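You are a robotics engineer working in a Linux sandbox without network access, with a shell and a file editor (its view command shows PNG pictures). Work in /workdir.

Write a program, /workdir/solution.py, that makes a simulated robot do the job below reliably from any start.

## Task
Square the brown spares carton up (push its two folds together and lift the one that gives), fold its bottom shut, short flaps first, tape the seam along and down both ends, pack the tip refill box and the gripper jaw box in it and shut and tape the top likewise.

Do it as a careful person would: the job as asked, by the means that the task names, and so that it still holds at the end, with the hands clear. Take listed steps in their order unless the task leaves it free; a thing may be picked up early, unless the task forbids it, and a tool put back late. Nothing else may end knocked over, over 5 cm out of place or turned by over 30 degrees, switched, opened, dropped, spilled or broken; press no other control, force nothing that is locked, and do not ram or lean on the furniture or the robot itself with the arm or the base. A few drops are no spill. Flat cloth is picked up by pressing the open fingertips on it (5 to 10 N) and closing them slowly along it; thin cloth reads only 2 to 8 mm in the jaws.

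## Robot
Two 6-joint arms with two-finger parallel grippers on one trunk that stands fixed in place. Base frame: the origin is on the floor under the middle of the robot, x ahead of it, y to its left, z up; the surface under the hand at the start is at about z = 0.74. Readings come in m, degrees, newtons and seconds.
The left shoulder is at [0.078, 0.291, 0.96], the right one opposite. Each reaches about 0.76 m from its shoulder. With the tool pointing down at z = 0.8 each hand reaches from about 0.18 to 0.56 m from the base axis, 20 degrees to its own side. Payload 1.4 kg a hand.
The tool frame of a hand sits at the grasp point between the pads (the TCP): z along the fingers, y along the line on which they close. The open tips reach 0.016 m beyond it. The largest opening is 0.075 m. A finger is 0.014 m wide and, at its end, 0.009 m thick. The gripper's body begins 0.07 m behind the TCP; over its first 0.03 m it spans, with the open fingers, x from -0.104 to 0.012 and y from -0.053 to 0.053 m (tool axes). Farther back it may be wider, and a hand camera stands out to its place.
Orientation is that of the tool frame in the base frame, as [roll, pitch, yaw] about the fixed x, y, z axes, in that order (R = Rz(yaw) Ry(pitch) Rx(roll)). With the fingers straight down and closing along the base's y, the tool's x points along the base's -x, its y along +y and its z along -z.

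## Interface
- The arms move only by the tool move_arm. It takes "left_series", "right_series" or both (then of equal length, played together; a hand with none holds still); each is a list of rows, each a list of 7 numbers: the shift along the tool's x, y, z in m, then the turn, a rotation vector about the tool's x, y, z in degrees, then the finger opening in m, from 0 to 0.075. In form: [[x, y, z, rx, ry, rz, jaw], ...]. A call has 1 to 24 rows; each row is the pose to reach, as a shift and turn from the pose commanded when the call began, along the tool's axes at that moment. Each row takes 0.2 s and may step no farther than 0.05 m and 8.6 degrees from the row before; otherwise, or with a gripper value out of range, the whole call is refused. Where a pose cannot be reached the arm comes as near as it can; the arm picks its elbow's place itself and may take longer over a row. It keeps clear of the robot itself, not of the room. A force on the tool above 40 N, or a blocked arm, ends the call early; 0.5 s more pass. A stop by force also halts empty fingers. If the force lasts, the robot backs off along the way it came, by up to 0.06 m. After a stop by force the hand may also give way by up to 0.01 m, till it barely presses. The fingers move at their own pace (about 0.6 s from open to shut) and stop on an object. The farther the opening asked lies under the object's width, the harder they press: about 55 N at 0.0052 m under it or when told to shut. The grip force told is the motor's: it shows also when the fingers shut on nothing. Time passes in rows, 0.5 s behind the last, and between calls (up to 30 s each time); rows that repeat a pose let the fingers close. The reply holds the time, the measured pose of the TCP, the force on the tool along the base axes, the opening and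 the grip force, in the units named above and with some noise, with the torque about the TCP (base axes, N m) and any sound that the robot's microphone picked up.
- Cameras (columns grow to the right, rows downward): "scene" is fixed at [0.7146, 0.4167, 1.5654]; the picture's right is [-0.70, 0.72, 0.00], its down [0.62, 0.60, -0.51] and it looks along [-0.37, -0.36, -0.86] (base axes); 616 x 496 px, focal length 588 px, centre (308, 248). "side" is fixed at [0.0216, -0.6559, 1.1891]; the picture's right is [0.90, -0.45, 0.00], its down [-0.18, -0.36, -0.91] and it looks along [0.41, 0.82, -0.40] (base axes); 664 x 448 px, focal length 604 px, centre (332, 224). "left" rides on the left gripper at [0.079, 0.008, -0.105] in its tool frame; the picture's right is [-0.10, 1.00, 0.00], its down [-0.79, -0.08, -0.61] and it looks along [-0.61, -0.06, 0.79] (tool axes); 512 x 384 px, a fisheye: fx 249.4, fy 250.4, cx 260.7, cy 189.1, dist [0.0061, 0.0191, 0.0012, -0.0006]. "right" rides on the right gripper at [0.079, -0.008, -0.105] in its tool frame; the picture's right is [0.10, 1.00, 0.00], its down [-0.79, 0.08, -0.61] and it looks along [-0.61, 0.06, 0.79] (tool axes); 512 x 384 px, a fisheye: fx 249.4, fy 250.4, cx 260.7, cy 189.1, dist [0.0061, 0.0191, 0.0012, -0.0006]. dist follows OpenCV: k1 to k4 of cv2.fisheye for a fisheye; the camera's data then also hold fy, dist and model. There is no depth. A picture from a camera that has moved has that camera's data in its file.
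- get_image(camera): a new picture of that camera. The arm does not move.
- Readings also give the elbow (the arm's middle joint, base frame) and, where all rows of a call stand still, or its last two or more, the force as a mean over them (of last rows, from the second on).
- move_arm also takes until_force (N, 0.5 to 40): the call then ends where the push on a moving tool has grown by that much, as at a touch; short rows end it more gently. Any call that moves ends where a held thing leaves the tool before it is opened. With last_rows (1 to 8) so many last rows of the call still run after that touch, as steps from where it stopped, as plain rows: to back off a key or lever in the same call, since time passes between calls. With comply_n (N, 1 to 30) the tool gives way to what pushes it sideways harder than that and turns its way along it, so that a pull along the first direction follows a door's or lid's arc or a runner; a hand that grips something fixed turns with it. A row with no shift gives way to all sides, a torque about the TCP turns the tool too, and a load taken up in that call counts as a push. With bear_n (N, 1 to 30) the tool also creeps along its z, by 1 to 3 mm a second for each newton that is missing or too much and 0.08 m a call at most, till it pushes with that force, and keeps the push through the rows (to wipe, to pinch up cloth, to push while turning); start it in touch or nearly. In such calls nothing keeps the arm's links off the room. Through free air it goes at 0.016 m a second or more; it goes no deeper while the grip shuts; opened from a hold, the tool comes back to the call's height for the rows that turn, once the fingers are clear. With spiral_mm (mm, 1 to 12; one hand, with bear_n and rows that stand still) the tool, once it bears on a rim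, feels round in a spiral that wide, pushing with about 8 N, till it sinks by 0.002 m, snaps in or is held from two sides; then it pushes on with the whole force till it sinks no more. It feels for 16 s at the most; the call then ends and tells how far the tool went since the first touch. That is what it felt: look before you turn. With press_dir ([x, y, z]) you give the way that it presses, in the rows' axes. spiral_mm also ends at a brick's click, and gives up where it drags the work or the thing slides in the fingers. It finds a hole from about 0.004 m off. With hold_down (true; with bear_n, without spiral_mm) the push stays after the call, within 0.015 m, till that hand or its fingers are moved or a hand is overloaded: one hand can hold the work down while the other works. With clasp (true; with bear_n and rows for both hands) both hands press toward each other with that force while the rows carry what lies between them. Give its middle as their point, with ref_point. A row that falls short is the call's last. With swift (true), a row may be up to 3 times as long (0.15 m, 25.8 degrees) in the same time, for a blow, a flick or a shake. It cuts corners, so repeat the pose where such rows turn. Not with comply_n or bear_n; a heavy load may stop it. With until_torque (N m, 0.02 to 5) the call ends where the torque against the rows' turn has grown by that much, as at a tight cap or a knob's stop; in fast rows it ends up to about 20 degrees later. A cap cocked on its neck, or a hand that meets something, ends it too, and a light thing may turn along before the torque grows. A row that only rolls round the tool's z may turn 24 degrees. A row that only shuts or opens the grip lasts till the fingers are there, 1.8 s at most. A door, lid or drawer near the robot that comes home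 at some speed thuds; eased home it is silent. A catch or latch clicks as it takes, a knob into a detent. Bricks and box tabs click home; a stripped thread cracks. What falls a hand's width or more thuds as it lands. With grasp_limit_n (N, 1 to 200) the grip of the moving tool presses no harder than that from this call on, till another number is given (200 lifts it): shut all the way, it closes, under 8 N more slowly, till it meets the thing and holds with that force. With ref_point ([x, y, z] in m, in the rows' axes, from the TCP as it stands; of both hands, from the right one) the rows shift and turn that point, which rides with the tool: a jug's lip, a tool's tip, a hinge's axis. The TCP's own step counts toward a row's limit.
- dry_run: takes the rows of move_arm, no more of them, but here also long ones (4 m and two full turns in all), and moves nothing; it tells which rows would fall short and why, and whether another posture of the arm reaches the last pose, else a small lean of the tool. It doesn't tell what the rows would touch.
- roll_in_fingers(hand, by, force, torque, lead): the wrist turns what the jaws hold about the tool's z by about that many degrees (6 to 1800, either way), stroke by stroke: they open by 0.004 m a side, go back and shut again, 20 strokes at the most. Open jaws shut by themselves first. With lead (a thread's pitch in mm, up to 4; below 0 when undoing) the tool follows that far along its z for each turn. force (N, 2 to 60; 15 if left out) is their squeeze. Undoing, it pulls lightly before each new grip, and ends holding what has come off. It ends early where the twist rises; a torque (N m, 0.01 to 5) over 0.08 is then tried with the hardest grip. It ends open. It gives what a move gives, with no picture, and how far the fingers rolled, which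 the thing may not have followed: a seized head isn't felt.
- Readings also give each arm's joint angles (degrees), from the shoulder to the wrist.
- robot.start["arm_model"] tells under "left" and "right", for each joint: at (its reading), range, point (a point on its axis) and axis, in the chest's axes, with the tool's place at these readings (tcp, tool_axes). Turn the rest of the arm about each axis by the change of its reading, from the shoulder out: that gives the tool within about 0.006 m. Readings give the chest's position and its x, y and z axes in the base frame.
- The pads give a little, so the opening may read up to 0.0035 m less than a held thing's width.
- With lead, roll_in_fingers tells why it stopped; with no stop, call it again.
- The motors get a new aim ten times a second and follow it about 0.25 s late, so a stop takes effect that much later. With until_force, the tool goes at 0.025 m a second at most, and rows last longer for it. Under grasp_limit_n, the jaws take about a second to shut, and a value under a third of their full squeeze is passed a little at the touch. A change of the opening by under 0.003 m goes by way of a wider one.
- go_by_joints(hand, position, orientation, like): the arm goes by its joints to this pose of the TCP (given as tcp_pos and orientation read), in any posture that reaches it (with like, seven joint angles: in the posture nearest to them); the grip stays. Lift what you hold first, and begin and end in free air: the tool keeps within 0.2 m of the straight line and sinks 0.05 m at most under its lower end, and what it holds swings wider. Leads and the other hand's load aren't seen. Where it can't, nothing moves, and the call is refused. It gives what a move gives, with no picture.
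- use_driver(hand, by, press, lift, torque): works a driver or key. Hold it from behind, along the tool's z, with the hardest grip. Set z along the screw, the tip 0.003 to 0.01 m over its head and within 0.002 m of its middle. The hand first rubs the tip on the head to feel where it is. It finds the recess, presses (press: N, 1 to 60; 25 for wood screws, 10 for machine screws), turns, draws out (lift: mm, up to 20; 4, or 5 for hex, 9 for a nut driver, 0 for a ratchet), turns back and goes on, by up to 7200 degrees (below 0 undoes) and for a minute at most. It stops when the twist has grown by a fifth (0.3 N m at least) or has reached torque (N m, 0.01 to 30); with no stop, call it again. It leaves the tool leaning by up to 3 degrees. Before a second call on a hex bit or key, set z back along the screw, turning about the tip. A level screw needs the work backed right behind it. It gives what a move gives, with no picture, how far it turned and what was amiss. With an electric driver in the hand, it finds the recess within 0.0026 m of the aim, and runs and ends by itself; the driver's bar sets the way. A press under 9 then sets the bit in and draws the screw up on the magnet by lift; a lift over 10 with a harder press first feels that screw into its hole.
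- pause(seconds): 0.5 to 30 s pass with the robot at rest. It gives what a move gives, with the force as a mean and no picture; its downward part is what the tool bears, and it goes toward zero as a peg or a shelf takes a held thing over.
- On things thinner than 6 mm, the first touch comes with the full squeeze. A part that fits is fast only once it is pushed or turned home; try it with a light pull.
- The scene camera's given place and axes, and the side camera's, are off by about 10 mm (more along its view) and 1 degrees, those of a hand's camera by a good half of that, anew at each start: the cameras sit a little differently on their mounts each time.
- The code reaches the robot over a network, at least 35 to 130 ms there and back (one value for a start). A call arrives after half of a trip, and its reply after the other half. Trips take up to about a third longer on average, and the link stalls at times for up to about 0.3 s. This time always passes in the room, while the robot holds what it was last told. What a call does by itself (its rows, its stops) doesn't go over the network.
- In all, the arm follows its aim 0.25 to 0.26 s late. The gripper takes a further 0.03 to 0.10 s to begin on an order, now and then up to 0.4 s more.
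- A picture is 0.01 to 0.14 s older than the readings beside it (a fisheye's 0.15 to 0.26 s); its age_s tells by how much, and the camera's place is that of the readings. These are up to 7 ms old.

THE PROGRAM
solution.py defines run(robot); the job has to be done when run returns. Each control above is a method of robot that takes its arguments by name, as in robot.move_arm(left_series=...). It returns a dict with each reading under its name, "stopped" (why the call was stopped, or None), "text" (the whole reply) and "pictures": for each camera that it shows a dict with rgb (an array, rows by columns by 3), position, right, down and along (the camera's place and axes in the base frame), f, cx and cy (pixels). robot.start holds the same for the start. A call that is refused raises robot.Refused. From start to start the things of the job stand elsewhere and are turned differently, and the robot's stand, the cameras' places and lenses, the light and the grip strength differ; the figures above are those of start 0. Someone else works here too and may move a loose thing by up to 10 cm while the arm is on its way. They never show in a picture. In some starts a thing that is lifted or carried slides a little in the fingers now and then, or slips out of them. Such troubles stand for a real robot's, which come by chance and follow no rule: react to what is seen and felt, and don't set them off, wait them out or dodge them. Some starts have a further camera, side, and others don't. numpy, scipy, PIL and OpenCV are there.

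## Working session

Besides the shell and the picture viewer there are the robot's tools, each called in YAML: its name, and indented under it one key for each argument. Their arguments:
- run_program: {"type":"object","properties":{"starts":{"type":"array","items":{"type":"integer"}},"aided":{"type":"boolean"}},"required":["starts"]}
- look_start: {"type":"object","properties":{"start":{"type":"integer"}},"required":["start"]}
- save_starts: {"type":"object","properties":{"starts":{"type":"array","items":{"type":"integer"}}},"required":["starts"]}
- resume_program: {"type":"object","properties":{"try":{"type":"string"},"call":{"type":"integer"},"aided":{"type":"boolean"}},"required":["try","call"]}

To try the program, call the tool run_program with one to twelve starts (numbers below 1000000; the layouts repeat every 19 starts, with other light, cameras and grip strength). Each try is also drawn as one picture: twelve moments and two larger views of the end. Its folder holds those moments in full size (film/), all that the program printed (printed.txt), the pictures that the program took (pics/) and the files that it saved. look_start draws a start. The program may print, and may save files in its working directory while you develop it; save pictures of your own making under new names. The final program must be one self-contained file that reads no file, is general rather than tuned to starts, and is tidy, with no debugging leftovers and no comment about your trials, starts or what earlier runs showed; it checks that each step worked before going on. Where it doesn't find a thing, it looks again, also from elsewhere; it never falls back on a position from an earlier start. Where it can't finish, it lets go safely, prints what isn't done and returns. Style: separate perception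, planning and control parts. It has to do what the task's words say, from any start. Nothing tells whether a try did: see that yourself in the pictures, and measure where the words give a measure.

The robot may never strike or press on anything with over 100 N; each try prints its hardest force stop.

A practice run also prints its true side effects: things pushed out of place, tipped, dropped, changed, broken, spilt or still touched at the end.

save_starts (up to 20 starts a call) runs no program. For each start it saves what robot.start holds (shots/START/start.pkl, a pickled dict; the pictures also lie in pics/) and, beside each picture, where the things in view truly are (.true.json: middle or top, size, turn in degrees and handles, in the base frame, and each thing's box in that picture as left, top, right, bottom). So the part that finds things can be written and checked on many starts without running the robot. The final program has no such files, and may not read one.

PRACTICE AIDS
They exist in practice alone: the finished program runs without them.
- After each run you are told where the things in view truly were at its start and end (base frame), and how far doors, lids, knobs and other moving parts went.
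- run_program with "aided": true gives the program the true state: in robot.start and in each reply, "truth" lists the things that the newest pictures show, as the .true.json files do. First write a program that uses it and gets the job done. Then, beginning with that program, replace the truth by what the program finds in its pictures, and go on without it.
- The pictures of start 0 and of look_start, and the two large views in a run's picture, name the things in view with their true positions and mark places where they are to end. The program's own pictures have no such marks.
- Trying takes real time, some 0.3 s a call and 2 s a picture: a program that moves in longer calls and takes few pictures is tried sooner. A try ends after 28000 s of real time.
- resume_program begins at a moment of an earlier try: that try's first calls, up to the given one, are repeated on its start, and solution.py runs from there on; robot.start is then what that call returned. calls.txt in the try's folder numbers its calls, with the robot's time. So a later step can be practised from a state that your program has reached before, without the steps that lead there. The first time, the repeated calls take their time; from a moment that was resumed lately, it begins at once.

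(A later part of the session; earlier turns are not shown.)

View /workdir/tmp/a.png

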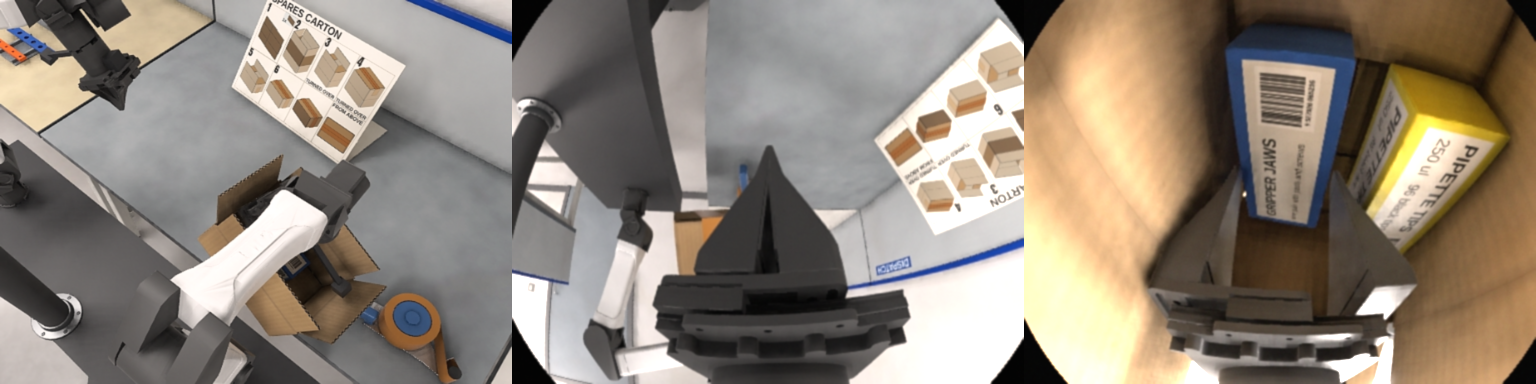

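```bash
cd /workdir; wc -l s/*; cat s/f_job.py
```

```text
   109 s/a_geometry.py
   345 s/b_models.py
   577 s/c_perception.py
   428 s/d_planning.py
   222 s/e_control.py
   806 s/f_job.py
  2487 total


# ======================================================================================================
# The job
# ======================================================================================================

CARTON, GUN, LEAFLET = 'carton', 'tape gun', 'leaflet'
REFILLS, JAWS = 'tip refill box', 'gripper jaw box'
WHOLE_TABLE = ((0.18, 0.9), (-0.7, 0.7))
HAUNTS = {CARTON: (WHOLE_TABLE, 60), LEAFLET: (((0.58, 0.85), (-0.3, 0.3)), 30)}    # where to search, and how far turned


class Failed(Exception):
    """The job can't be finished."""


def near(T, place, shift=0.025, turn=7):
    return length((T - place)[:2, 3]) < shift and abs(wrapped(yaw_of(T) - yaw_of(place))) < turn


class Workplace:
    """Keeps track of the things on the table by looking, and picks and places them."""

    def __init__(self, robot):
        self.rig = Rig(robot)
        self.arms = self.rig.arms
        self.cameras = Cameras(robot, self.arms)
        self.things, self.doubts, self.alarms, self.homes, self.unseen = {}, {}, {}, {}, UNSEEN

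    # -------------------------------------------------------------------------------------- knowing

    def others(self, *names):
        """All things but the named ones, where they are now."""
        for arm in self.arms.values():
            if arm.load:
                self.things[arm.load.name] = self.things[arm.load.name].at(arm.T @ inv(arm.load.grasp), resting=False)
        return [thing for name, thing in self.things.items() if name not in names]

    def space(self, *names):
        """What the arms have to keep off; the named things and those in the hands don't count."""
        held = [arm.load.name for arm in self.arms.values() if arm.load]
        return Space(self.unseen + solids_of(self.others(*names, *held)))

    def expect(self, *guesses):
        """Notes how a thing may end up, the likeliest way first."""
        self.doubts[guesses[0].name] = [*guesses, self.things[guesses[0].name]]
        self.things[guesses[0].name] = guesses[0]

    def view(self, spots, choice=0, bearings=None):
        """Pictures from the scene camera and from the hands, each at a viewpoint for its spot."""
        space, aims = self.space(), {hand: at_rest(hand).T for hand in HANDS}
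        for hand, spot in spots.items():
            other = self.arms[OTHER[hand]]
            other_arm = other.spheres(other.kinematics.solve(aims[other.name], RELAXED)[0], whole=True)
            views = viewpoints(self.arms[hand], np.asarray(spot), space, other_arm, self.cameras.mounts['scene'][:3, 3], bearings)
            if views:
                aims[hand] = views[choice % len(views)]
        self.rig.travel(space, **aims)
        return [self.cameras.take(name) for name in ('scene', *spots)]

    def find(self, name, hands=HANDS, pictures=()):
        """Looks for a thing from more and more viewpoints, where it is expected and else all over the table."""
        guesses, pictures = self.doubts.get(name, [self.things[name]]), list(pictures)
        thing, verdict = guesses[0], 'hidden'
        for choice in range(4):
            if choice or not pictures:
                wide = Y * 0.12 * max(choice - 1, 0) * (verdict != 'glimpsed')
                pictures += self.view({hand: thing.middle() + SIDE[hand] * wide for hand in hands}, choice)
            thing, verdict = locate(pictures, guesses, self.others(name), *HAUNTS.get(name, [WHOLE_TABLE]))
            if verdict == 'seen':
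                self.doubts.pop(name, None)
                self.things[name] = thing
                return thing
        raise Failed(f'the {name} is nowhere to be seen')

    def confirm(self, name, leeway=0.012):
        """Makes sure, from where the cameras stand, that a thing hasn't moved.

        If it seems gone from a place where it seemed gone before and then was found, they merely see it badly.
        """
        thing, alarm = self.things[name], self.alarms.pop(name, None)
        seen, verdict = locate([self.cameras.take(camera) for camera in ('scene', *HANDS)], [thing], self.others(name))
        self.things[name] = seen
        if verdict == 'lost' and not (alarm is not None and near(thing.T, alarm, leeway)):
            self.alarms[name] = thing.T
        if name in self.alarms or not near(seen.T, thing.T, leeway):
            self.expect(seen)
            raise Interrupted(f'the {name} has moved')
        return seen

    def calibrate(self):
        """Finds the carton, and learns from it how the arms and the cameras differ from what they read."""
        self.things.setdefault(CARTON, Carton().laid(FLAT_PLACE, 2))
        self.find(CARTON, pictures=[self.cameras.take(name) for name in ('scene', *HANDS)])
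        carton, space, sightings = self.find(CARTON), self.space(), []
        scene_camera = self.cameras.mounts['scene'][:3, 3]
        self.rig.travel(space, *(out_of_sight(arm, scene_camera, carton, space) for arm in self.arms.values()))
        scene = sight(self.cameras.take('scene'), carton, 'scene')
        for hand, arm in self.arms.items():
            self.rig.travel(space, **{OTHER[hand]: at_rest(OTHER[hand])})
            pictures = []
            for T in calibration_poses(arm, self.arms[OTHER[hand]], carton.T[:3, 3], space):
                self.rig.travel(space, **{hand: Aim(T, jaw=JAW_OPEN)})
                pictures.append(self.cameras.take(hand))
                sightings.append(sight(pictures[-1], carton, hand, arm.q))
                scene = scene or sight(self.cameras.take('scene'), carton, 'scene')
            sightings.append(self.cameras.sight_fingers(hand, pictures))
        if apart(self.find(CARTON).T, carton.T)[0] > 0.008:
            raise Interrupted('the carton has moved')
        sightings = [seen for seen in [*sightings, scene] if seen]
        sighted = [seen.camera for seen in sightings]
        if min(map(sighted.count, HANDS)) < 6:
            raise Interrupted('the hands saw too little of the carton')
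        offsets, mounts, self.things[CARTON] = calibrate(
            {hand: arm.kinematics for hand, arm in self.arms.items()}, self.cameras.mounts, sightings, carton)
        self.cameras.adopt(mounts, sighted)
        for hand, arm in self.arms.items():
            arm.set_offsets(offsets[hand])

    def survey(self):
        """Finds the other things."""
        pictures = []
        for x, y in ((0.4, 0.42), (0.6, 0.18)):
            pictures += self.view({hand: (x, y * SIDE[hand], TABLE) for hand in HANDS})
        for thing, x, y in ((leaflet(), 0.7, 0), (Gun(), 0.35, -0.4),
                            (Box(REFILLS, (0.135, 0.052, 0.042), 'yellow'), 0.5, 0.3),
                            (Box(JAWS, (0.125, 0.05, 0.036), 'blue'), 0.5, -0.3)):
            self.things[thing.name] = thing.at(shifted(thing.T, [x, y, 0]))
            try:
                self.find(thing.name, pictures=pictures)
            except Failed:
                del self.things[thing.name]
                if thing.name != LEAFLET:
                    raise
        self.unseen = []

    # -------------------------------------------------------------------------------------- handling

    def hand_for(self, name):
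        holders = [hand for hand, arm in self.arms.items() if arm.load and arm.load.name == name]
        return holders[0] if holders else 'left' if name != GUN and self.things[name].T[1, 3] > 0 else 'right'

    def go(self, hand, aim):
        """Takes one hand somewhere through free air, and the other out of its way."""
        self.rig.travel(self.space(), **{OTHER[hand]: at_rest(OTHER[hand]), hand: aim})

    def grip(self, hand, thing, grasp, force):
        """Shuts the fingers on a thing with a grasp, which is the tool's pose in the thing's axes."""
        arm, rig = self.arms[hand], self.rig
        self.things[thing.name] = thing
        self.go(hand, Aim(shifted(thing.T @ grasp, 0.06 * Z), jaw=thing.grip.width + 0.028))
        T = self.confirm(thing.name, 0.015).T @ grasp
        self.expect(self.things[thing.name])
        rig.move(**{hand: [shifted(T, 0.04 * Z), T]}, speed=0.07)
        if arm.error()[2] > 0.008:
            raise Interrupted(f'the fingers met the {thing.name}')
        rig.settle(hand)
        rig.move(**{hand: Aim(jaw=0)}, rows=8, grasp_limit_n=force)
        if abs(arm.width - thing.grip.width) > 0.007:
            raise Interrupted(f'the grasp of the {thing.name} failed')

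    def pick(self, hand, thing, grasp):
        arm = self.arms[hand]
        self.grip(hand, thing, grasp, thing.grip.force)
        arm.load = Load(thing.name, grasp, thing.grip, self.things[thing.name])
        self.homes.setdefault(thing.name, arm.load.origin)
        self.rig.move(**{hand: shifted(arm.aim, 0.05 * Z)}, speed=0.1)
        del self.doubts[thing.name]

    def measure_grasp(self, hand):
        """Looks at what a hand holds, which may have slid in the fingers."""
        arm, mount = self.arms[hand], self.cameras.mounts[hand]
        grasp = seen_grasp(self.cameras.take(hand), mount, self.things[arm.load.name], arm.load.grasp)
        arm.load = arm.load._replace(grasp=grasp)
        return grasp

    def release(self, hand, jaw):
        arm = self.arms[hand]
        arm.load = None
        self.rig.move(**{hand: Aim()})
        self.rig.move(**{hand: Aim(jaw=jaw)}, rows=5, grasp_limit_n=200)

    def put(self, hand, thing):
        """Sets what a hand holds down on the table as this thing lies."""
        arm, rig = self.arms[hand], self.rig
        T = thing.T @ arm.load.grasp
        self.go(hand, shifted(T, 0.05 * Z))
        rig.move(**{hand: shifted(T, 0.015 * Z)}, speed=0.08)
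        rig.settle(hand)
        rig.move(**{hand: T}, speed=0.03)
        self.leave(hand, thing)

    def leave(self, hand, thing):
        """Lets go of a thing that rests on the table, and looks how it lies."""
        self.expect(thing)
        self.release(hand, thing.grip.width + 0.025)
        self.rig.move(**{hand: shifted(self.arms[hand].aim, 0.08 * Z)}, speed=0.1)
        self.find(thing.name, [hand], [self.cameras.take(name) for name in ('scene', hand)])

    def laid(self, thing, grasp):
        """Where a thing that is held with a grasp is best laid: the gun as it first lay, or where it can be swung over."""
        if not isinstance(thing, Gun):
            return thing
        return self.homes.get(GUN, thing) if grasp[2, 2] < 0 else thing.at(SWINGING_PLACE, resting=True)

    def free_place(self, hand, thing, grasp, taken, suits=lambda place: True, most_turn=180):
        """The nearest place for a thing that is clear of the polygons taken and of the other things; if can be, one that suits."""
        space, nearest = self.space(thing.name), None
        taken = taken + [(footprint(other), 0.02) for other in self.others(thing.name)]
        for place in parking_places(thing, taken, min(most_turn, thing.period / 2)):
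            if grasp_comfort(self.arms[hand], place, grasp, space) > 8:
                if suits(place):
                    return place
                nearest = nearest or place
        if nearest is None:
            raise Failed(f'there is no room for the {thing.name}')
        return nearest

    def shift(self, name, taken, suits=lambda place: True):
        """Sets a thing elsewhere."""
        hand, space = self.hand_for(name), self.space(name)
        choices = [(cost + 15 * (grasp_comfort(self.arms[hand], self.laid(thing, grasp), grasp, space) < 8), thing, grasp)
                   for cost, thing, grasp in moving_grasps(self.things[name])]
        ease, thing, grasp = best_grasp(self.arms[hand], choices, space)
        if ease < -10:
            raise Failed(f'the {name} is out of reach')
        place = self.free_place(hand, self.laid(thing, grasp), grasp, taken, suits)
        self.pick(hand, thing, grasp)
        self.put(hand, place)

    def put_back(self, hand, taken=()):
        """Sets what a hand holds down near where it was taken."""
        load = self.arms[hand].load
        if load:
            self.put(hand, self.free_place(hand, self.laid(load.origin, load.grasp), load.grasp, list(taken)))

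    def back_off(self):
        """Takes the pressure off and draws the hands back from what they touch; notes what has slipped from them."""
        self.rig.pause(1)
        for hand, arm in self.arms.items():
            if arm.load and arm.width < arm.load.grip.width / 2:
                self.others()
                self.expect(*self.things[arm.load.name].fallen())
                arm.load = None
            if not arm.load and arm.jaw < arm.width - 0.002:
                self.release(hand, arm.width + 0.015)
        self.rig.move(Aim(), Aim(), speed=0.08)
        for hand, arm in self.arms.items():
            if self.space().gaps(arm.spheres(arm.q)).min() < 0.025:
                self.rig.move(**{hand: shifted(arm.aim, 0.03 * Z - 0.03 * arm.aim[:3, 2])}, speed=0.08)

    def look_after(self, name, hands):
        """Finds out what became of a thing that was being handled."""
        self.find(name, hands)

    def attempt(self, step, tries=8):
        """Does a step. Where it is interrupted, it backs off, looks anew and goes on from what it sees."""
        for number in range(tries):
            try:
                if number:
                    self.back_off()
                    for name in list(self.doubts):
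                        self.look_after(name, [hand for hand, arm in self.arms.items() if not arm.load])
                return step()
            except Interrupted as interruption:
                reason = interruption
        raise Failed(reason)


class Job(Workplace):
    """The steps of the job. Each begins from what was last seen, so that it can be done again."""

    def __init__(self, robot):
        super().__init__(robot)
        self.pushes, self.strip_laid, self.poor_strips, self.packed = 0, False, 0, []

    @property
    def carton(self):
        return self.things[CARTON]

    def steps(self):
        return [('find the carton', self.calibrate), ('find the other things', self.survey),
                ('square the carton up', self.square_up), ('stand it on its top', lambda: self.stand(1)),
                ('fold its bottom shut and tape it', self.close_end), ('turn the carton over', self.turn_over),
                (f'pack the {REFILLS}', lambda: self.pack(REFILLS, -0.025, -0.018, 6)),
                ('push it to one side', self.push_aside),
                (f'pack the {JAWS}', lambda: self.pack(JAWS, -0.02, 0.025, -11)),
                ('fold the top shut and tape it', self.close_end), ('take the hands away', self.withdraw)]

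    def approach(self, left, right):
        """Takes the hands, emptied, next to the carton and makes sure that it is still there."""
        for hand, aim in zip(HANDS, (left, right)):
            if aim is not None:
< truncated lines 302-517 >
...      self.tape()
        self.stow_gun()
        self.check_tape()

    def fold_flaps(self):
        if self.carton.flap('front') < 25 and min(map(self.carton.flap, HANDS)) < 70:
            self.set_square()
            self.fold_short_flaps()
        place = taping_place([self.things[LEAFLET]] if LEAFLET in self.things else [])
        for _ in range(3):
            if self.carton.flap('back') < 25 and not near(self.carton.T, place, 0.011, 3):
                self.swing(place)
        self.bring(place, 0.02, 5)
        if self.carton.flap('front') < 40:
            self.bend_front_flap()
        if self.carton.flap('back') < 40:
            self.bend_back_flap()

    def fold_short_flaps(self):
        """Folds the short flaps far in, since they spring back by two fifths; boxes inside stop the left one early."""
        rim, rig = self.carton.rim(), self.rig
        first, last = (-32, {'left': 140, 'right': 165}) if self.packed else (-6, dict.fromkeys(HANDS, 165))

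        def aims(angle, push=0, gap=0.0):
            return [on_short_flap(rim, hand, min(angle, last[hand]), push, gap) for hand in HANDS]

        self.approach(*aims(first, 0, 0.03))
        self.expect(self.carton)
        rig.move(*aims(first), speed=0.05)
        rig.move_both([aims(angle, 2) for angle in range(first + 15, 151, 15)] + [aims(160, 3), aims(165, 5)], speed=0.05)
        self.expect(self.carton.folded(**{hand: 0.59 * angle for hand, angle in last.items()}))
        rig.pause(5)
        rig.move_both([aims(120), aims(90), aims(70), aims(70, 0, 0.03)], speed=0.08)
        if min(map(self.find(CARTON, pictures=self.view_ends()).flap, HANDS)) < 70:
            raise Interrupted('a short flap is not folded')

    def bend_front_flap(self):
        """Folds the front flap down once, while the left hand steadies the carton and keeps the short flap under."""
        rim, rig, first = self.carton.rim(), self.rig, self.carton.flap('front')
        angles = np.linspace(first, 88, 7)

        def steady(pull=0):
            return astride_back_flap(rim, 0.0475, 0.003, 0.053, pull)

        self.approach(astride_back_flap(rim, 0.058, 0.10, 0.065), on_long_flap(rim, 'front', first, gap=0.03))
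        self.expect(self.carton.folded(front=51), self.carton.folded(front=25))
        rig.move(astride_back_flap(rim, 0.058, 0.003, 0.065), on_long_flap(rim, 'front', first, gap=0.02), speed=0.08)
        rig.settle(*HANDS)
        rig.move(steady(), on_long_flap(rim, 'front', first), speed=0.04)
        rig.move([steady(6 * cos(a)) for a in angles], [on_long_flap(rim, 'front', a, 6) for a in angles], speed=0.04)
        rig.pause(4)
        rig.move([steady(1), steady()], [on_long_flap(rim, 'front', *place) for place in ((70, 3), (50, 0), (45, 0, 0.02))],
                 speed=0.06)
        rig.move([astride_back_flap(rim, 0.055, height, 0.065) for height in (0.003, 0.095)])
        if self.find(CARTON).flap('front') < 40:
            raise Interrupted('the front flap sprang back')

    def bend_back_flap(self):
        rim, rig, first = self.carton.rim(), self.rig, self.carton.flap('back')
        angles = np.linspace(first, 88, 7)
        self.approach(on_long_flap(rim, 'back', first, gap=0.02), against_front_wall(rim, 0.02))
        self.expect(self.carton.folded(back=51), self.carton.folded(back=25))
        rig.move(on_long_flap(rim, 'back', first), against_front_wall(rim, 0), speed=0.04)
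        rig.move([on_long_flap(rim, 'back', a, 6) for a in angles], [against_front_wall(rim, 0, 6 * cos(a)) for a in angles],
                 speed=0.04)
        rig.pause(4)
        rig.move([on_long_flap(rim, 'back', *place) for place in ((70, 3), (50, 0), (45, 0, 0.03))],
                 [against_front_wall(rim, *place) for place in ((0, 1), (0, 0), (0.04, 0))], speed=0.06)
        if self.find(CARTON).flap('back') < 40:
            raise Interrupted('the back flap sprang back')

    def on_seam(self, along, height, lean, forward=0.0, upward=0.0):
        """The right hand's aim for a place of the gun's roller and a force on it."""
        rim, grasp = self.carton.rim(), self.arms['right'].load.grasp
        return Aim(gun_on_seam(rim, along, height, lean) @ grasp, upward * Z - forward * rim[:3, 0], at=inv(grasp)[:3, 3])

    def take_gun(self):
        """Takes the gun as taping needs it held; where it lies badly for that, it is first laid anew."""
        arm = self.arms['right']

        def ease(gun):
            if not gun.lies_flat():
                return -np.inf
            if gun.T[2, 2] < 0:
                return swing_comfort(arm, gun, self.space(GUN))
            return grasp_comfort(arm, gun, gun_grasp(), self.space(GUN))

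        for _ in range(8):
            gun = self.things[GUN]
            if arm.load and apart(arm.load.grasp, gun_grasp())[1] < 10:
                return
            if arm.load:
                self.put_back('right')
            elif ease(gun) < 2:
                self.shift(GUN, [], lambda place: ease(place) > 8)
            elif gun.T[2, 2] < 0:
                self.swing_gun_over()
            else:
                self.pick('right', gun, gun_grasp())
        raise Failed('the gun cannot be taken')

    def swing_gun_over(self):
        """Lays the gun on its other face, with a grip so light that it swings between the fingers."""
        gun = self.things[GUN]
        self.grip('right', gun, inv(gun.T) @ swinging_over(gun)[0][0], 12)
        tools, guns = swinging_over(self.things[GUN])
        self.rig.move(right=tools, speed=0.08)
        self.leave('right', gun.at(guns[-1]))

    def tape(self):
        """Holds the long flaps shut and lays one strip up the right wall, along the seam and down the left wall."""
        rig, gun = self.rig, self.on_seam
        self.take_gun()
        self.go('right', gun(0.145, 0.04, -8))
        rig.move(right=gun(0.145, 0.03, -8), speed=0.04)
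        self.measure_grasp('right')
        rim = self.carton.rim()
        self.approach(on_both_flaps(rim, 50, height=0.03), None)
        self.expect(self.carton.folded(front=90, back=90))
        rig.move([on_both_flaps(rim, angle, 15 * sin(angle) * (angle > 50)) for angle in range(50, 91, 10)], speed=0.04)
        self.confirm(CARTON)
        rim, wall = self.carton.rim(), LONG / 2 + BOARD + ROLLER
        for push in (5.5, 7, 8.5):
            rig.heard()
            rig.move(right=[gun(0.138, -0.01, -8), gun(0.135, -0.046, -8)], speed=0.06)
            rig.move(right=[gun(wall, -0.045, -8), gun(wall, -0.042, -8, push)], speed=0.04, hold=3)
            rig.move(right=gun(wall, -0.012, -8, push, 1), speed=0.03)
            if 'rip' in rig.heard():
                break
        rig.move(right=[gun(wall, -0.008, -8, 2, 1), gun(wall, 0.02, -8, 0, 1), gun(0.10, 0.02, -8),
                        gun(0.098, ROLLER, -8, 1, -8), gun(0.03, ROLLER, -18, 1.5, -8)], speed=0.04)
        held = self.arms['left'].aim
        rig.move(Aim(), speed=0.04)
        rig.move([shifted(held, rim[:3, :3] @ step) for step in ([-0.01, 0, 0.03], [-0.03, 0.08, 0.03])])
        rig.move(beside_seam(rim, -0.04, 0.095, 0.025), by_joints=True)
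        rig.move(right=[gun(-0.04, ROLLER, 18, 1.5, -8), gun(-0.09, ROLLER, 47, 1.5, -8)], speed=0.04)
        rig.move([beside_seam(rim, -0.02, 0.055, 0.015), beside_seam(rim, -0.02, 0.043)], speed=0.08)
        rig.move(beside_seam(rim, -0.02, 0.043, press=15), speed=0.04)
        rig.move(right=[gun(-0.105, ROLLER, 47, 1.5, -7), gun(-0.108, ROLLER, 47, 1, -1), gun(-0.13, 0.01, 47, 1),
                        gun(-0.13, -0.014, 47), gun(-wall, -0.014, 47), gun(-wall, -0.014, 47, -5.5)], speed=0.04, hold=2)
        rig.move(right=gun(-wall, -0.042, 47, -5.5, -1), speed=0.03)
        rig.heard()
        for lean in (38, 30, 20):
            rig.move(right=gun(-wall, -0.042, lean, -4), speed=0.04)
            if 'snap' in rig.heard():
                break
        self.strip_laid = True
        rig.move(right=[gun(-wall, -0.042, lean), gun(-0.136, -0.04, lean), gun(-0.138, -0.04, 35)], speed=0.06)
        rig.move([Aim(), shifted(self.arms['left'].aim, [-0.01, 0.01, 0.02])], speed=0.06)
        rig.travel(self.space(), at_rest('left'))
        rig.move(right=[gun(-0.138, 0.04, 30), gun(-0.05, 0.07, 0)], speed=0.1)

    def stow_gun(self):
        """Lays the gun where it was, or, while there is work to do, as near as leaves room for that."""
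        def stowed():
            return self.things[GUN].T[2, 2] > 0.99 and near(self.things[GUN].T, place.T, 0.03, 20)

        place = self.free_place('right', self.homes[GUN], gun_grasp(), [] if self.packed else [(WORK_AREA, 0)], most_turn=15)
        if self.arms['right'].load or not stowed():
            self.take_gun()
            self.put('right', place)
        if not stowed():
            raise Interrupted('the gun does not lie where it was put')

    def check_tape(self):
        """Looks whether the flaps stay shut and tape lies along the seam and down both ends."""
        pictures, least = [], 0.4 if self.poor_strips else 0.65
        self.expect(self.carton.folded(front=90, back=90), self.carton.folded(front=51, back=51))
        for choice in range(3):
            pictures += self.view_ends(choice)
            shares = taped_shares(pictures, self.find(CARTON, pictures=pictures), self.others(CARTON))
            if (shares > least).all():
                break
        self.strip_laid = False
        self.poor_strips += 1
        if min(self.carton.flap('front'), self.carton.flap('back')) < 80 or (shares <= least).any():
            raise Interrupted('the tape did not take everywhere')
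        self.poor_strips = 0

    # -------------------------------------------------------------------------------------- packing

    def splay(self):
        """Bends the short flaps outward, to make way for the hands."""
        rim, rig = self.carton.rim(), self.rig

        def aims(*place, **more):
            return [in_short_flap(rim, hand, *place, **more) for hand in HANDS]

        self.approach(*aims(0, gap=0.012, height=0.05))
        self.expect(self.carton.folded(left=-24, right=-24))
        rig.move(*aims(0, gap=0.012))
        rig.move_both([aims(angle, 3) for angle in (10, 25, 40, 55)], speed=0.04)
        rig.pause(4)
        rig.move_both([aims(25), aims(0), aims(0, height=0.06)], speed=0.06)
        if max(map(self.find(CARTON).flap, HANDS)) > -12:
            raise Interrupted('a short flap sprang back')

    def open_wide(self):
        self.bring(FOLDING_PLACE)
        if max(map(self.carton.flap, HANDS)) > -12:
            self.splay()

    def take_box(self, name, along):
        """Takes a box as the carton needs it held; one that lies badly for that is first set elsewhere."""
        def grasp_of(box):
            hand = self.hand_for(name)
            return best_grasp(self.arms[hand], packing_grasps(box, hand, along), self.space(name))

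        def suits(place):
            return all(grasp_of(place.nudged({axis: off}))[0] > 6 for axis, off in product('xy', (0.012, -0.012)))

        if grasp_of(self.things[name])[0] < 3:
            self.shift(name, [], suits)
        ease, box, grasp = grasp_of(self.things[name])
        if ease < 0:
            raise Interrupted(f'the {name} is out of reach')
        self.pick(self.hand_for(name), box, grasp)

    def pack(self, name, along, across, tilt):
        """Lays a box along one long wall; it goes in tilted, so that the hand keeps clear of that wall."""
        if name in self.packed:
            return
        self.open_wide()
        hand, rig = self.hand_for(name), self.rig
        if not self.arms[hand].load:
            self.take_box(name, along)

        def inside(share, height, lean=0.0):
            pitch = np.interp(height, (0.12, 0.19), (0, 12))
            return in_carton(self.carton, self.things[name], hand, along, share * across, height, lean * tilt, pitch)

        self.go(hand, inside(0.3, 0.2) @ self.arms[hand].load.grasp)
        grasp = self.measure_grasp(hand)
        self.confirm(CARTON)
        rig.move(**{hand: [inside(0.3, 0.19) @ grasp, inside(0.4, 0.12, 0.3) @ grasp]}, speed=0.06)
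        rig.settle(hand)
        rig.move(**{hand: [inside(0.75, 0.05, 1) @ grasp, inside(1, 0.002, 1) @ grasp]}, speed=0.04)
        self.things[name] = box = self.things[name].at(inside(1, 0))
        self.release(hand, box.size[1] + 0.006)
        rig.move(**{hand: [inside(0.75, 0.03, 1) @ grasp, inside(0.2, 0.10) @ grasp, inside(0, 0.17) @ grasp]}, speed=0.06)
        if not shows_inside(self.cameras.take(hand), self.carton, box):
            self.expect(*box.fallen())
            raise Interrupted(f'the {name} is not in the carton')
        self.note_packed(name)
        self.find(CARTON)

    def note_packed(self, name):
        self.packed.append(self.things.pop(name).name)
        self.doubts.pop(name, None)
        self.expect(self.carton)

    def look_after(self, name, hands):
        """A box that left the fingers over the carton may have landed in it."""
        thing, carton = self.things[name], self.carton
        if isinstance(thing, Box) and carton.T[2, 2] > 0.5 and clearance(footprint(thing), footprint(carton)) < 0.02:
            if any(shows_inside(picture, carton, thing) for picture in self.view(dict.fromkeys(hands, carton.rim()[:3, 3]))):
                return self.note_packed(name)
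        self.find(name, hands)

    def push_aside(self):
        """Slides the first box against the near wall, which leaves room for the second and the fingers."""
        self.open_wide()
        self.approach(beside_box(self.carton, 'left', 0.008, 0.185, 0, pitch=10), at_rest('right'))

        def tips(*place, **more):
            return beside_box(self.carton, 'left', *place, **more)

        self.rig.move([tips(0.015, 0.1, -6), tips(0.025, 0.055, -10)], speed=0.08)
        self.rig.settle('left')
        self.rig.move([tips(0.025, 0.016, -10), tips(0.01, 0.016, -3), tips(-0.007, 0.016, 0)], speed=0.03)
        self.rig.move([tips(0.003, 0.02, 0), tips(0.003, 0.12, 0), tips(0.003, 0.185, 0, pitch=10)], speed=0.08)
        self.expect(self.carton)
        self.find(CARTON)

    # -------------------------------------------------------------------------------------- giving up

    def let_go(self):
        """Sets down what the hands hold and takes them away, as far as that can be done."""
        try:
            self.back_off()
            for hand in HANDS:
                self.put_back(hand)
            self.withdraw()
        except (Interrupted, Failed) as reason:
            print(f'The hands could not be cleared: {reason}.')


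def run(robot):
    job = Job(robot)
    steps = job.steps()
    for number, (_, step) in enumerate(steps):
        try:
            job.attempt(step)
        except Failed as reason:
            job.let_go()
            print(f'Gave up: {reason}. Not done: {"; ".join(text for text, _ in steps[number:])}.')
            return
    print('The carton is packed, shut and taped.')
```

```bash
cd /workdir; sed -n 296,522p s/f_job.py
```

```text
        self.rig.settle(*HANDS)
        self.confirm(CARTON)

    def view_ends(self, choice=0):
        """Low, close pictures of both ends of the standing carton."""
        spots = {hand: apply(self.carton.rim(), [-SIDE[hand] * LONG / 2, 0, -0.02]) for hand in HANDS}
        return self.view(spots, choice, CLOSE_BEARINGS)

    def withdraw(self):
        self.rig.travel(self.space(), *map(at_rest, HANDS))

    # -------------------------------------------------------------------------------------- squaring up

    def make_room(self, *more):
        """Sets aside what lies where the hands and the carton will pass."""
        taken = [(WORK_AREA, 0), *more]
        for name in (REFILLS, JAWS, GUN):
            if name in self.things and not self.arms[self.hand_for(name)].load and any(
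                    clearance(footprint(self.things[name]), polygon) < gap - 0.012 for polygon, gap in taken):
                self.shift(name, taken)

    def square_up(self):
        self.make_room((footprint(self.carton, self.carton.laid(FLAT_PLACE, 2)), 0.03))
        for _ in range(3):
            if self.carton.angles['wall'] < 10 and not near(self.carton.footing(), FLAT_PLACE, 0.018, 5):
                self.drag()
        if self.carton.angles['wall'] < 70:
            self.push_folds()
        if self.carton.angles['wall'] < 70:
            raise Interrupted('the carton did not open')

    def drag(self):
        """Slides the flat carton to where both hands reach its folds."""
        start, rig = self.carton.footing(), self.rig
        across = max((0, -0.03, 0.03, -0.06, -0.09), key=lambda across: min(15, *(
            comfort(self.arms[hand], [dragging(footing, 0.03, 0, across)[k].T for footing in (start, FLAT_PLACE)], Space([]))
            for k, hand in enumerate(HANDS))))
        self.approach(*dragging(start, 0.04, 0, across))
        self.expect(self.carton.laid(FLAT_PLACE, 2))
        rig.move_both([dragging(start, 0.012, press, across) for press in (0, 6)], speed=0.05)
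        straight = pose(start[:3, :3], (start + FLAT_PLACE)[:3, 3] / 2)
        goal = shifted(FLAT_PLACE, 0.012 * unit((FLAT_PLACE - start)[:3, 3]))
        rig.move_both([dragging(footing, 0.012, 6, across) for footing in (straight, goal)], speed=0.05)
        rig.move_both([dragging(goal, height, 0, across) for height in (0.012, 0.06)], speed=0.08)
        self.find(CARTON)

    def push_folds(self):
        """Pushes the two folds together, lifts the right one, and takes it past square so that it springs back square.

        The fingers lean so that, resting on the table, their inner edges meet the folds at their hinges.
        """
        footing, wall, rig = self.carton.footing(), self.carton.angles['wall'], self.rig
        u, (left_tilt, right_tilt) = footing[:3, 0], ((12, 30), (10, 33), (11, 31))[self.pushes % 3]
        fold = {'left': np.array([-LONG / 2, 0.004]), 'right': np.array([LONG / 2, 0.004]) + WIDE * np.array(
            [cos(wall), sin(wall)])}

        def left(along=0.0, height=0.0, force=NONE, tilt=left_tilt):
            height += 2 * FINGER_THICK * (sin(tilt) - sin(left_tilt))
            return Aim(edge_on(footing, 'left', *(fold['left'] + (along, height)), tilt), force, 0)

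        def right(along=0.0, height=0.0, force=NONE):
            return Aim(edge_on(footing, 'right', *(fold['right'] + (along, height)), right_tilt), force, 0)

        def corner(angle, push, press):
            along = fold['left'][0] + LONG + WIDE * cos(angle)
            return Aim(edge_on(footing, 'right', along, 0.003 + WIDE * sin(angle), 29), -push * u - press * Z)

        def reached(axis, tilt=left_tilt):
            return [apply(arm.T - aim.T, FINGER_END * Z) @ axis for arm, aim in zip(self.arms.values(), (left(tilt=tilt), right()))]

        def note(index, axis, tilt=left_tilt):
            for hand, step in zip(HANDS, reached(axis, tilt)):
                fold[hand][index] += step

        self.approach(left(-0.02, 0.03, tilt=37 * (wall > 10)), right(0.014, 0.03))
        self.expect(*(self.carton.laid(footing, angle) for angle in (85, 60, 40, 20, 2)))
        self.pushes += 1
        if wall < 10:
            rig.move(left(-0.012, 0.012, tilt=0), right(0.009, 0.012), speed=0.08)
            rig.move(left(-0.012, 0, -4 * Z, 0), right(0.009, 0, -4 * Z), speed=0.04, hold=1)
            note(1, Z, tilt=0)
            for height in (0.002, 0.0035, 0.005):
                rig.move([left(-0.012, height, tilt=0), left(reached(u)[1] + 0.003, height, 4 * u, 0)], speed=0.025, hold=1)
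                if np.subtract(*reached(u, tilt=0)) > -0.006:
                    break
            if not -0.006 < np.subtract(*reached(u, tilt=0)) < 0.012:
                raise Interrupted('the fingers missed the folds')
            note(0, u, tilt=0)
            rig.move([left(force=2 * u - 7 * Z), left(force=8 * u - 4 * Z)],
                     [right(force=-2 * u - 7 * Z), right(force=-8 * u - 4 * Z)], hold=1)
            note(0, u)
            note(1, Z)
            for push in (8, 16, 20, 24, 26, 29, 32)[:4 + self.pushes]:
                rig.move(left(force=push * u - (2 + 0.1 * push) * Z), right(-0.0013, 0.03, 0.5 * Z - push * u), speed=0.04, hold=2)
                if np.subtract(*reached(u)) > 0.05:
                    raise Interrupted('a finger slipped off its fold')
                if reached(Z)[1] > 0.046:
                    break
        else:
            rig.move([left(-0.02, tilt=30), left(force=-2 * Z, tilt=30)], [right(0.014), right()], speed=0.04)
        for angle, tilt, push, press in ((30, 13, 6, -1), (45, 15, 5, 0), (65, 25, 5, 1), (85, 38, 5, 3), (100, 46, 4, 8)):
            if angle > wall + 5:
                rig.move(left(force=(push - 1) * u - 2 * Z, tilt=max(tilt, 30 * (wall > 10))), corner(angle, push, press), speed=0.06)
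                if length(self.arms['right'].error()) > 0.03:
                    raise Interrupted('the folds did not give')
        rig.move([left(-0.025, 0.015, tilt=46), left(-0.14, 0.08, tilt=38)])
        for angle, press in ((115, 7), (130, 5), (140, 5)):
            rig.move(right=corner(angle, 1, press), speed=0.05)
        rig.pause(3)
        for angle, press in ((115, 5), (90, 4)):
            rig.move(right=corner(angle, 0, press), speed=0.05)
        rig.move(right=shifted(self.arms['right'].aim, 0.03 * u + 0.04 * Z), speed=0.04)
        self.find(CARTON)

    # -------------------------------------------------------------------------------------- moving the carton

    def stand(self, upward):
        """Rolls the carton till its upper end points up (1) or down (-1)."""
        for _ in range(4):
            if self.carton.T[2, 2] * upward > 0.5:
                return
            standing = abs(self.carton.T[2, 2]) > 0.5
            if standing or not can_roll(self.arms, self.carton):
                self.bring(shifted(FOLDING_PLACE, 0.035 * X))
            taped = self.carton.flap('front') > 80
            self.roll(shifted(FOLDING_PLACE, 0.045 * standing * X), 0.02 if taped and not standing else 0.01)
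        raise Interrupted('the carton does not stand')

    def roll(self, goal, forward):
        aims, rolled = rolling(self.carton, goal, forward)
        rig = self.rig
        self.approach(*aims(0, 0.02, 0.025))
        self.expect(rolled, rolled.at(pose(rot(Y, 90) @ rolled.T[:3, :3], goal[:3, 3] + 0.15 * X)))
        rig.move(*aims(0, 0, 0.02))
        rig.settle(*HANDS)
        rig.move_both([aims(0, 0), aims(0, 0, squeeze=6)], speed=0.04)
        rig.move_both([aims(angle, 0.022, squeeze=6) for angle in range(0, 91, 15)], speed=0.08, turn=4)
        rig.move_both([aims(90, -0.002, squeeze=6), aims(90, 0)], speed=0.04)
        rig.move(*aims(90, 0, 0.022), speed=0.08)
        self.find(CARTON)

    def bring(self, place, *leeway):
        """Carries the carton to a place, in stages that the hands can follow."""
        for _ in range(5):
            if near(self.carton.T, place, *leeway):
                return
            start = level([*self.carton.T[:2, 3], TABLE], yaw_of(self.carton.T))
            shift, turn = apart(start, place)
            self.carry(between(start, place, 1 / np.ceil(max(shift / 0.11, turn / 33))))
        raise Interrupted('the carton does not stay where it is put')

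    def carry(self, goal):
        aims, rig = carrying(self.arms, self.carton, goal), self.rig
        self.approach(*aims(0, 0.02, 0.025))
        self.expect(self.carton.moved(goal))
        rig.move(*aims(0, 0, 0.02))
        rig.move_both([aims(0), aims(0, squeeze=5)], speed=0.04)
        rig.move_both([aims(share, 0.012, squeeze=5) for share in np.linspace(0, 1, 4)], speed=0.07, turn=3)
        rig.move_both([aims(1, -0.002, squeeze=5), aims(1)], speed=0.04)
        rig.move_both([aims(1, 0, 0.02), aims(1, 0.02, 0.025)], speed=0.1)
        self.find(CARTON)

    def swing(self, goal):
        """Slides the standing carton to a place by its upright back flap."""
        start, rig = self.carton.rim(), self.rig
        end = shifted(goal, (start[2, 3] - TABLE) * Z)
        self.approach(pinching(start, 'left', 0.05, 0.05), at_rest('right'))
        self.expect(self.carton.at(goal))
        rig.move(pinching(start, 'left', 0, 0.05), speed=0.08)
        rig.settle('left')
        rig.move(pinching(start, 'left', 0, 0), rows=5)
        rig.move([pinching(between(start, end, k / 5), 'left', 0, 0) for k in range(1, 6)], speed=0.08, turn=4)
        rig.settle('left')
        rig.move(pinching(end, 'left', 0, 0.05), rows=4)
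        rig.move(pinching(end, 'left', 0.05, 0.05))
        self.find(CARTON)

    def set_square(self):
        """Brings the carton before the robot. While both its ends are open, its walls give way easily."""
        for _ in range(3):
            if abs(self.carton.angles['wall'] - 90) < 4:
                return self.bring(FOLDING_PLACE)
            self.bring(FOLDING_PLACE, 0.05, 9)
            self.true_up(FOLDING_PLACE)
        raise Interrupted('the carton does not stay square')

    def true_up(self, goal):
        """Takes the open carton by its long flaps and slides it to a place with its walls square."""
        start, wall, rig = self.carton.rim(), self.carton.angles['wall'], self.rig
        end = shifted(goal, (start[2, 3] - TABLE) * Z)

        def aims(share, height, jaw):
            return [pinching(between(start, end, share), hand, height, jaw, wall + share * (91 - wall)) for hand in HANDS]

        self.approach(*aims(0, 0.05, 0.055))
        self.expect(self.carton.at(goal, angles={'wall': 90}))
        rig.move(*aims(0, 0, 0.055), speed=0.08)
        rig.move(*aims(0, 0, 0), rows=5)
        rig.move_both([aims(share, 0.003, 0) for share in (0.3, 0.6, 1)], speed=0.06, turn=3)
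        rig.move(*aims(1, 0, 0.05), rows=4)
        rig.move(*aims(1, 0.05, 0.05))
        self.find(CARTON)

    def turn_over(self):
        self.stand(-1)
        self.things[CARTON] = self.carton.renamed()

    # -------------------------------------------------------------------------------------- shutting an end

    def close_end(self):
        if not self.strip_laid:
            self.make_room()
            self.fold_flaps()
            self.tape()
        self.stow_gun()
        self.check_tape()

    def fold_flaps(self):
        if self.carton.flap('front') < 25 and min(map(self.carton.flap, HANDS)) < 70:
            self.set_square()
            self.fold_short_flaps()
        place = taping_place([self.things[LEAFLET]] if LEAFLET in self.things else [])
        for _ in range(3):
            if self.carton.flap('back') < 25 and not near(self.carton.T, place, 0.011, 3):
                self.swing(place)
        self.bring(place, 0.02, 5)
        if self.carton.flap('front') < 40:
```

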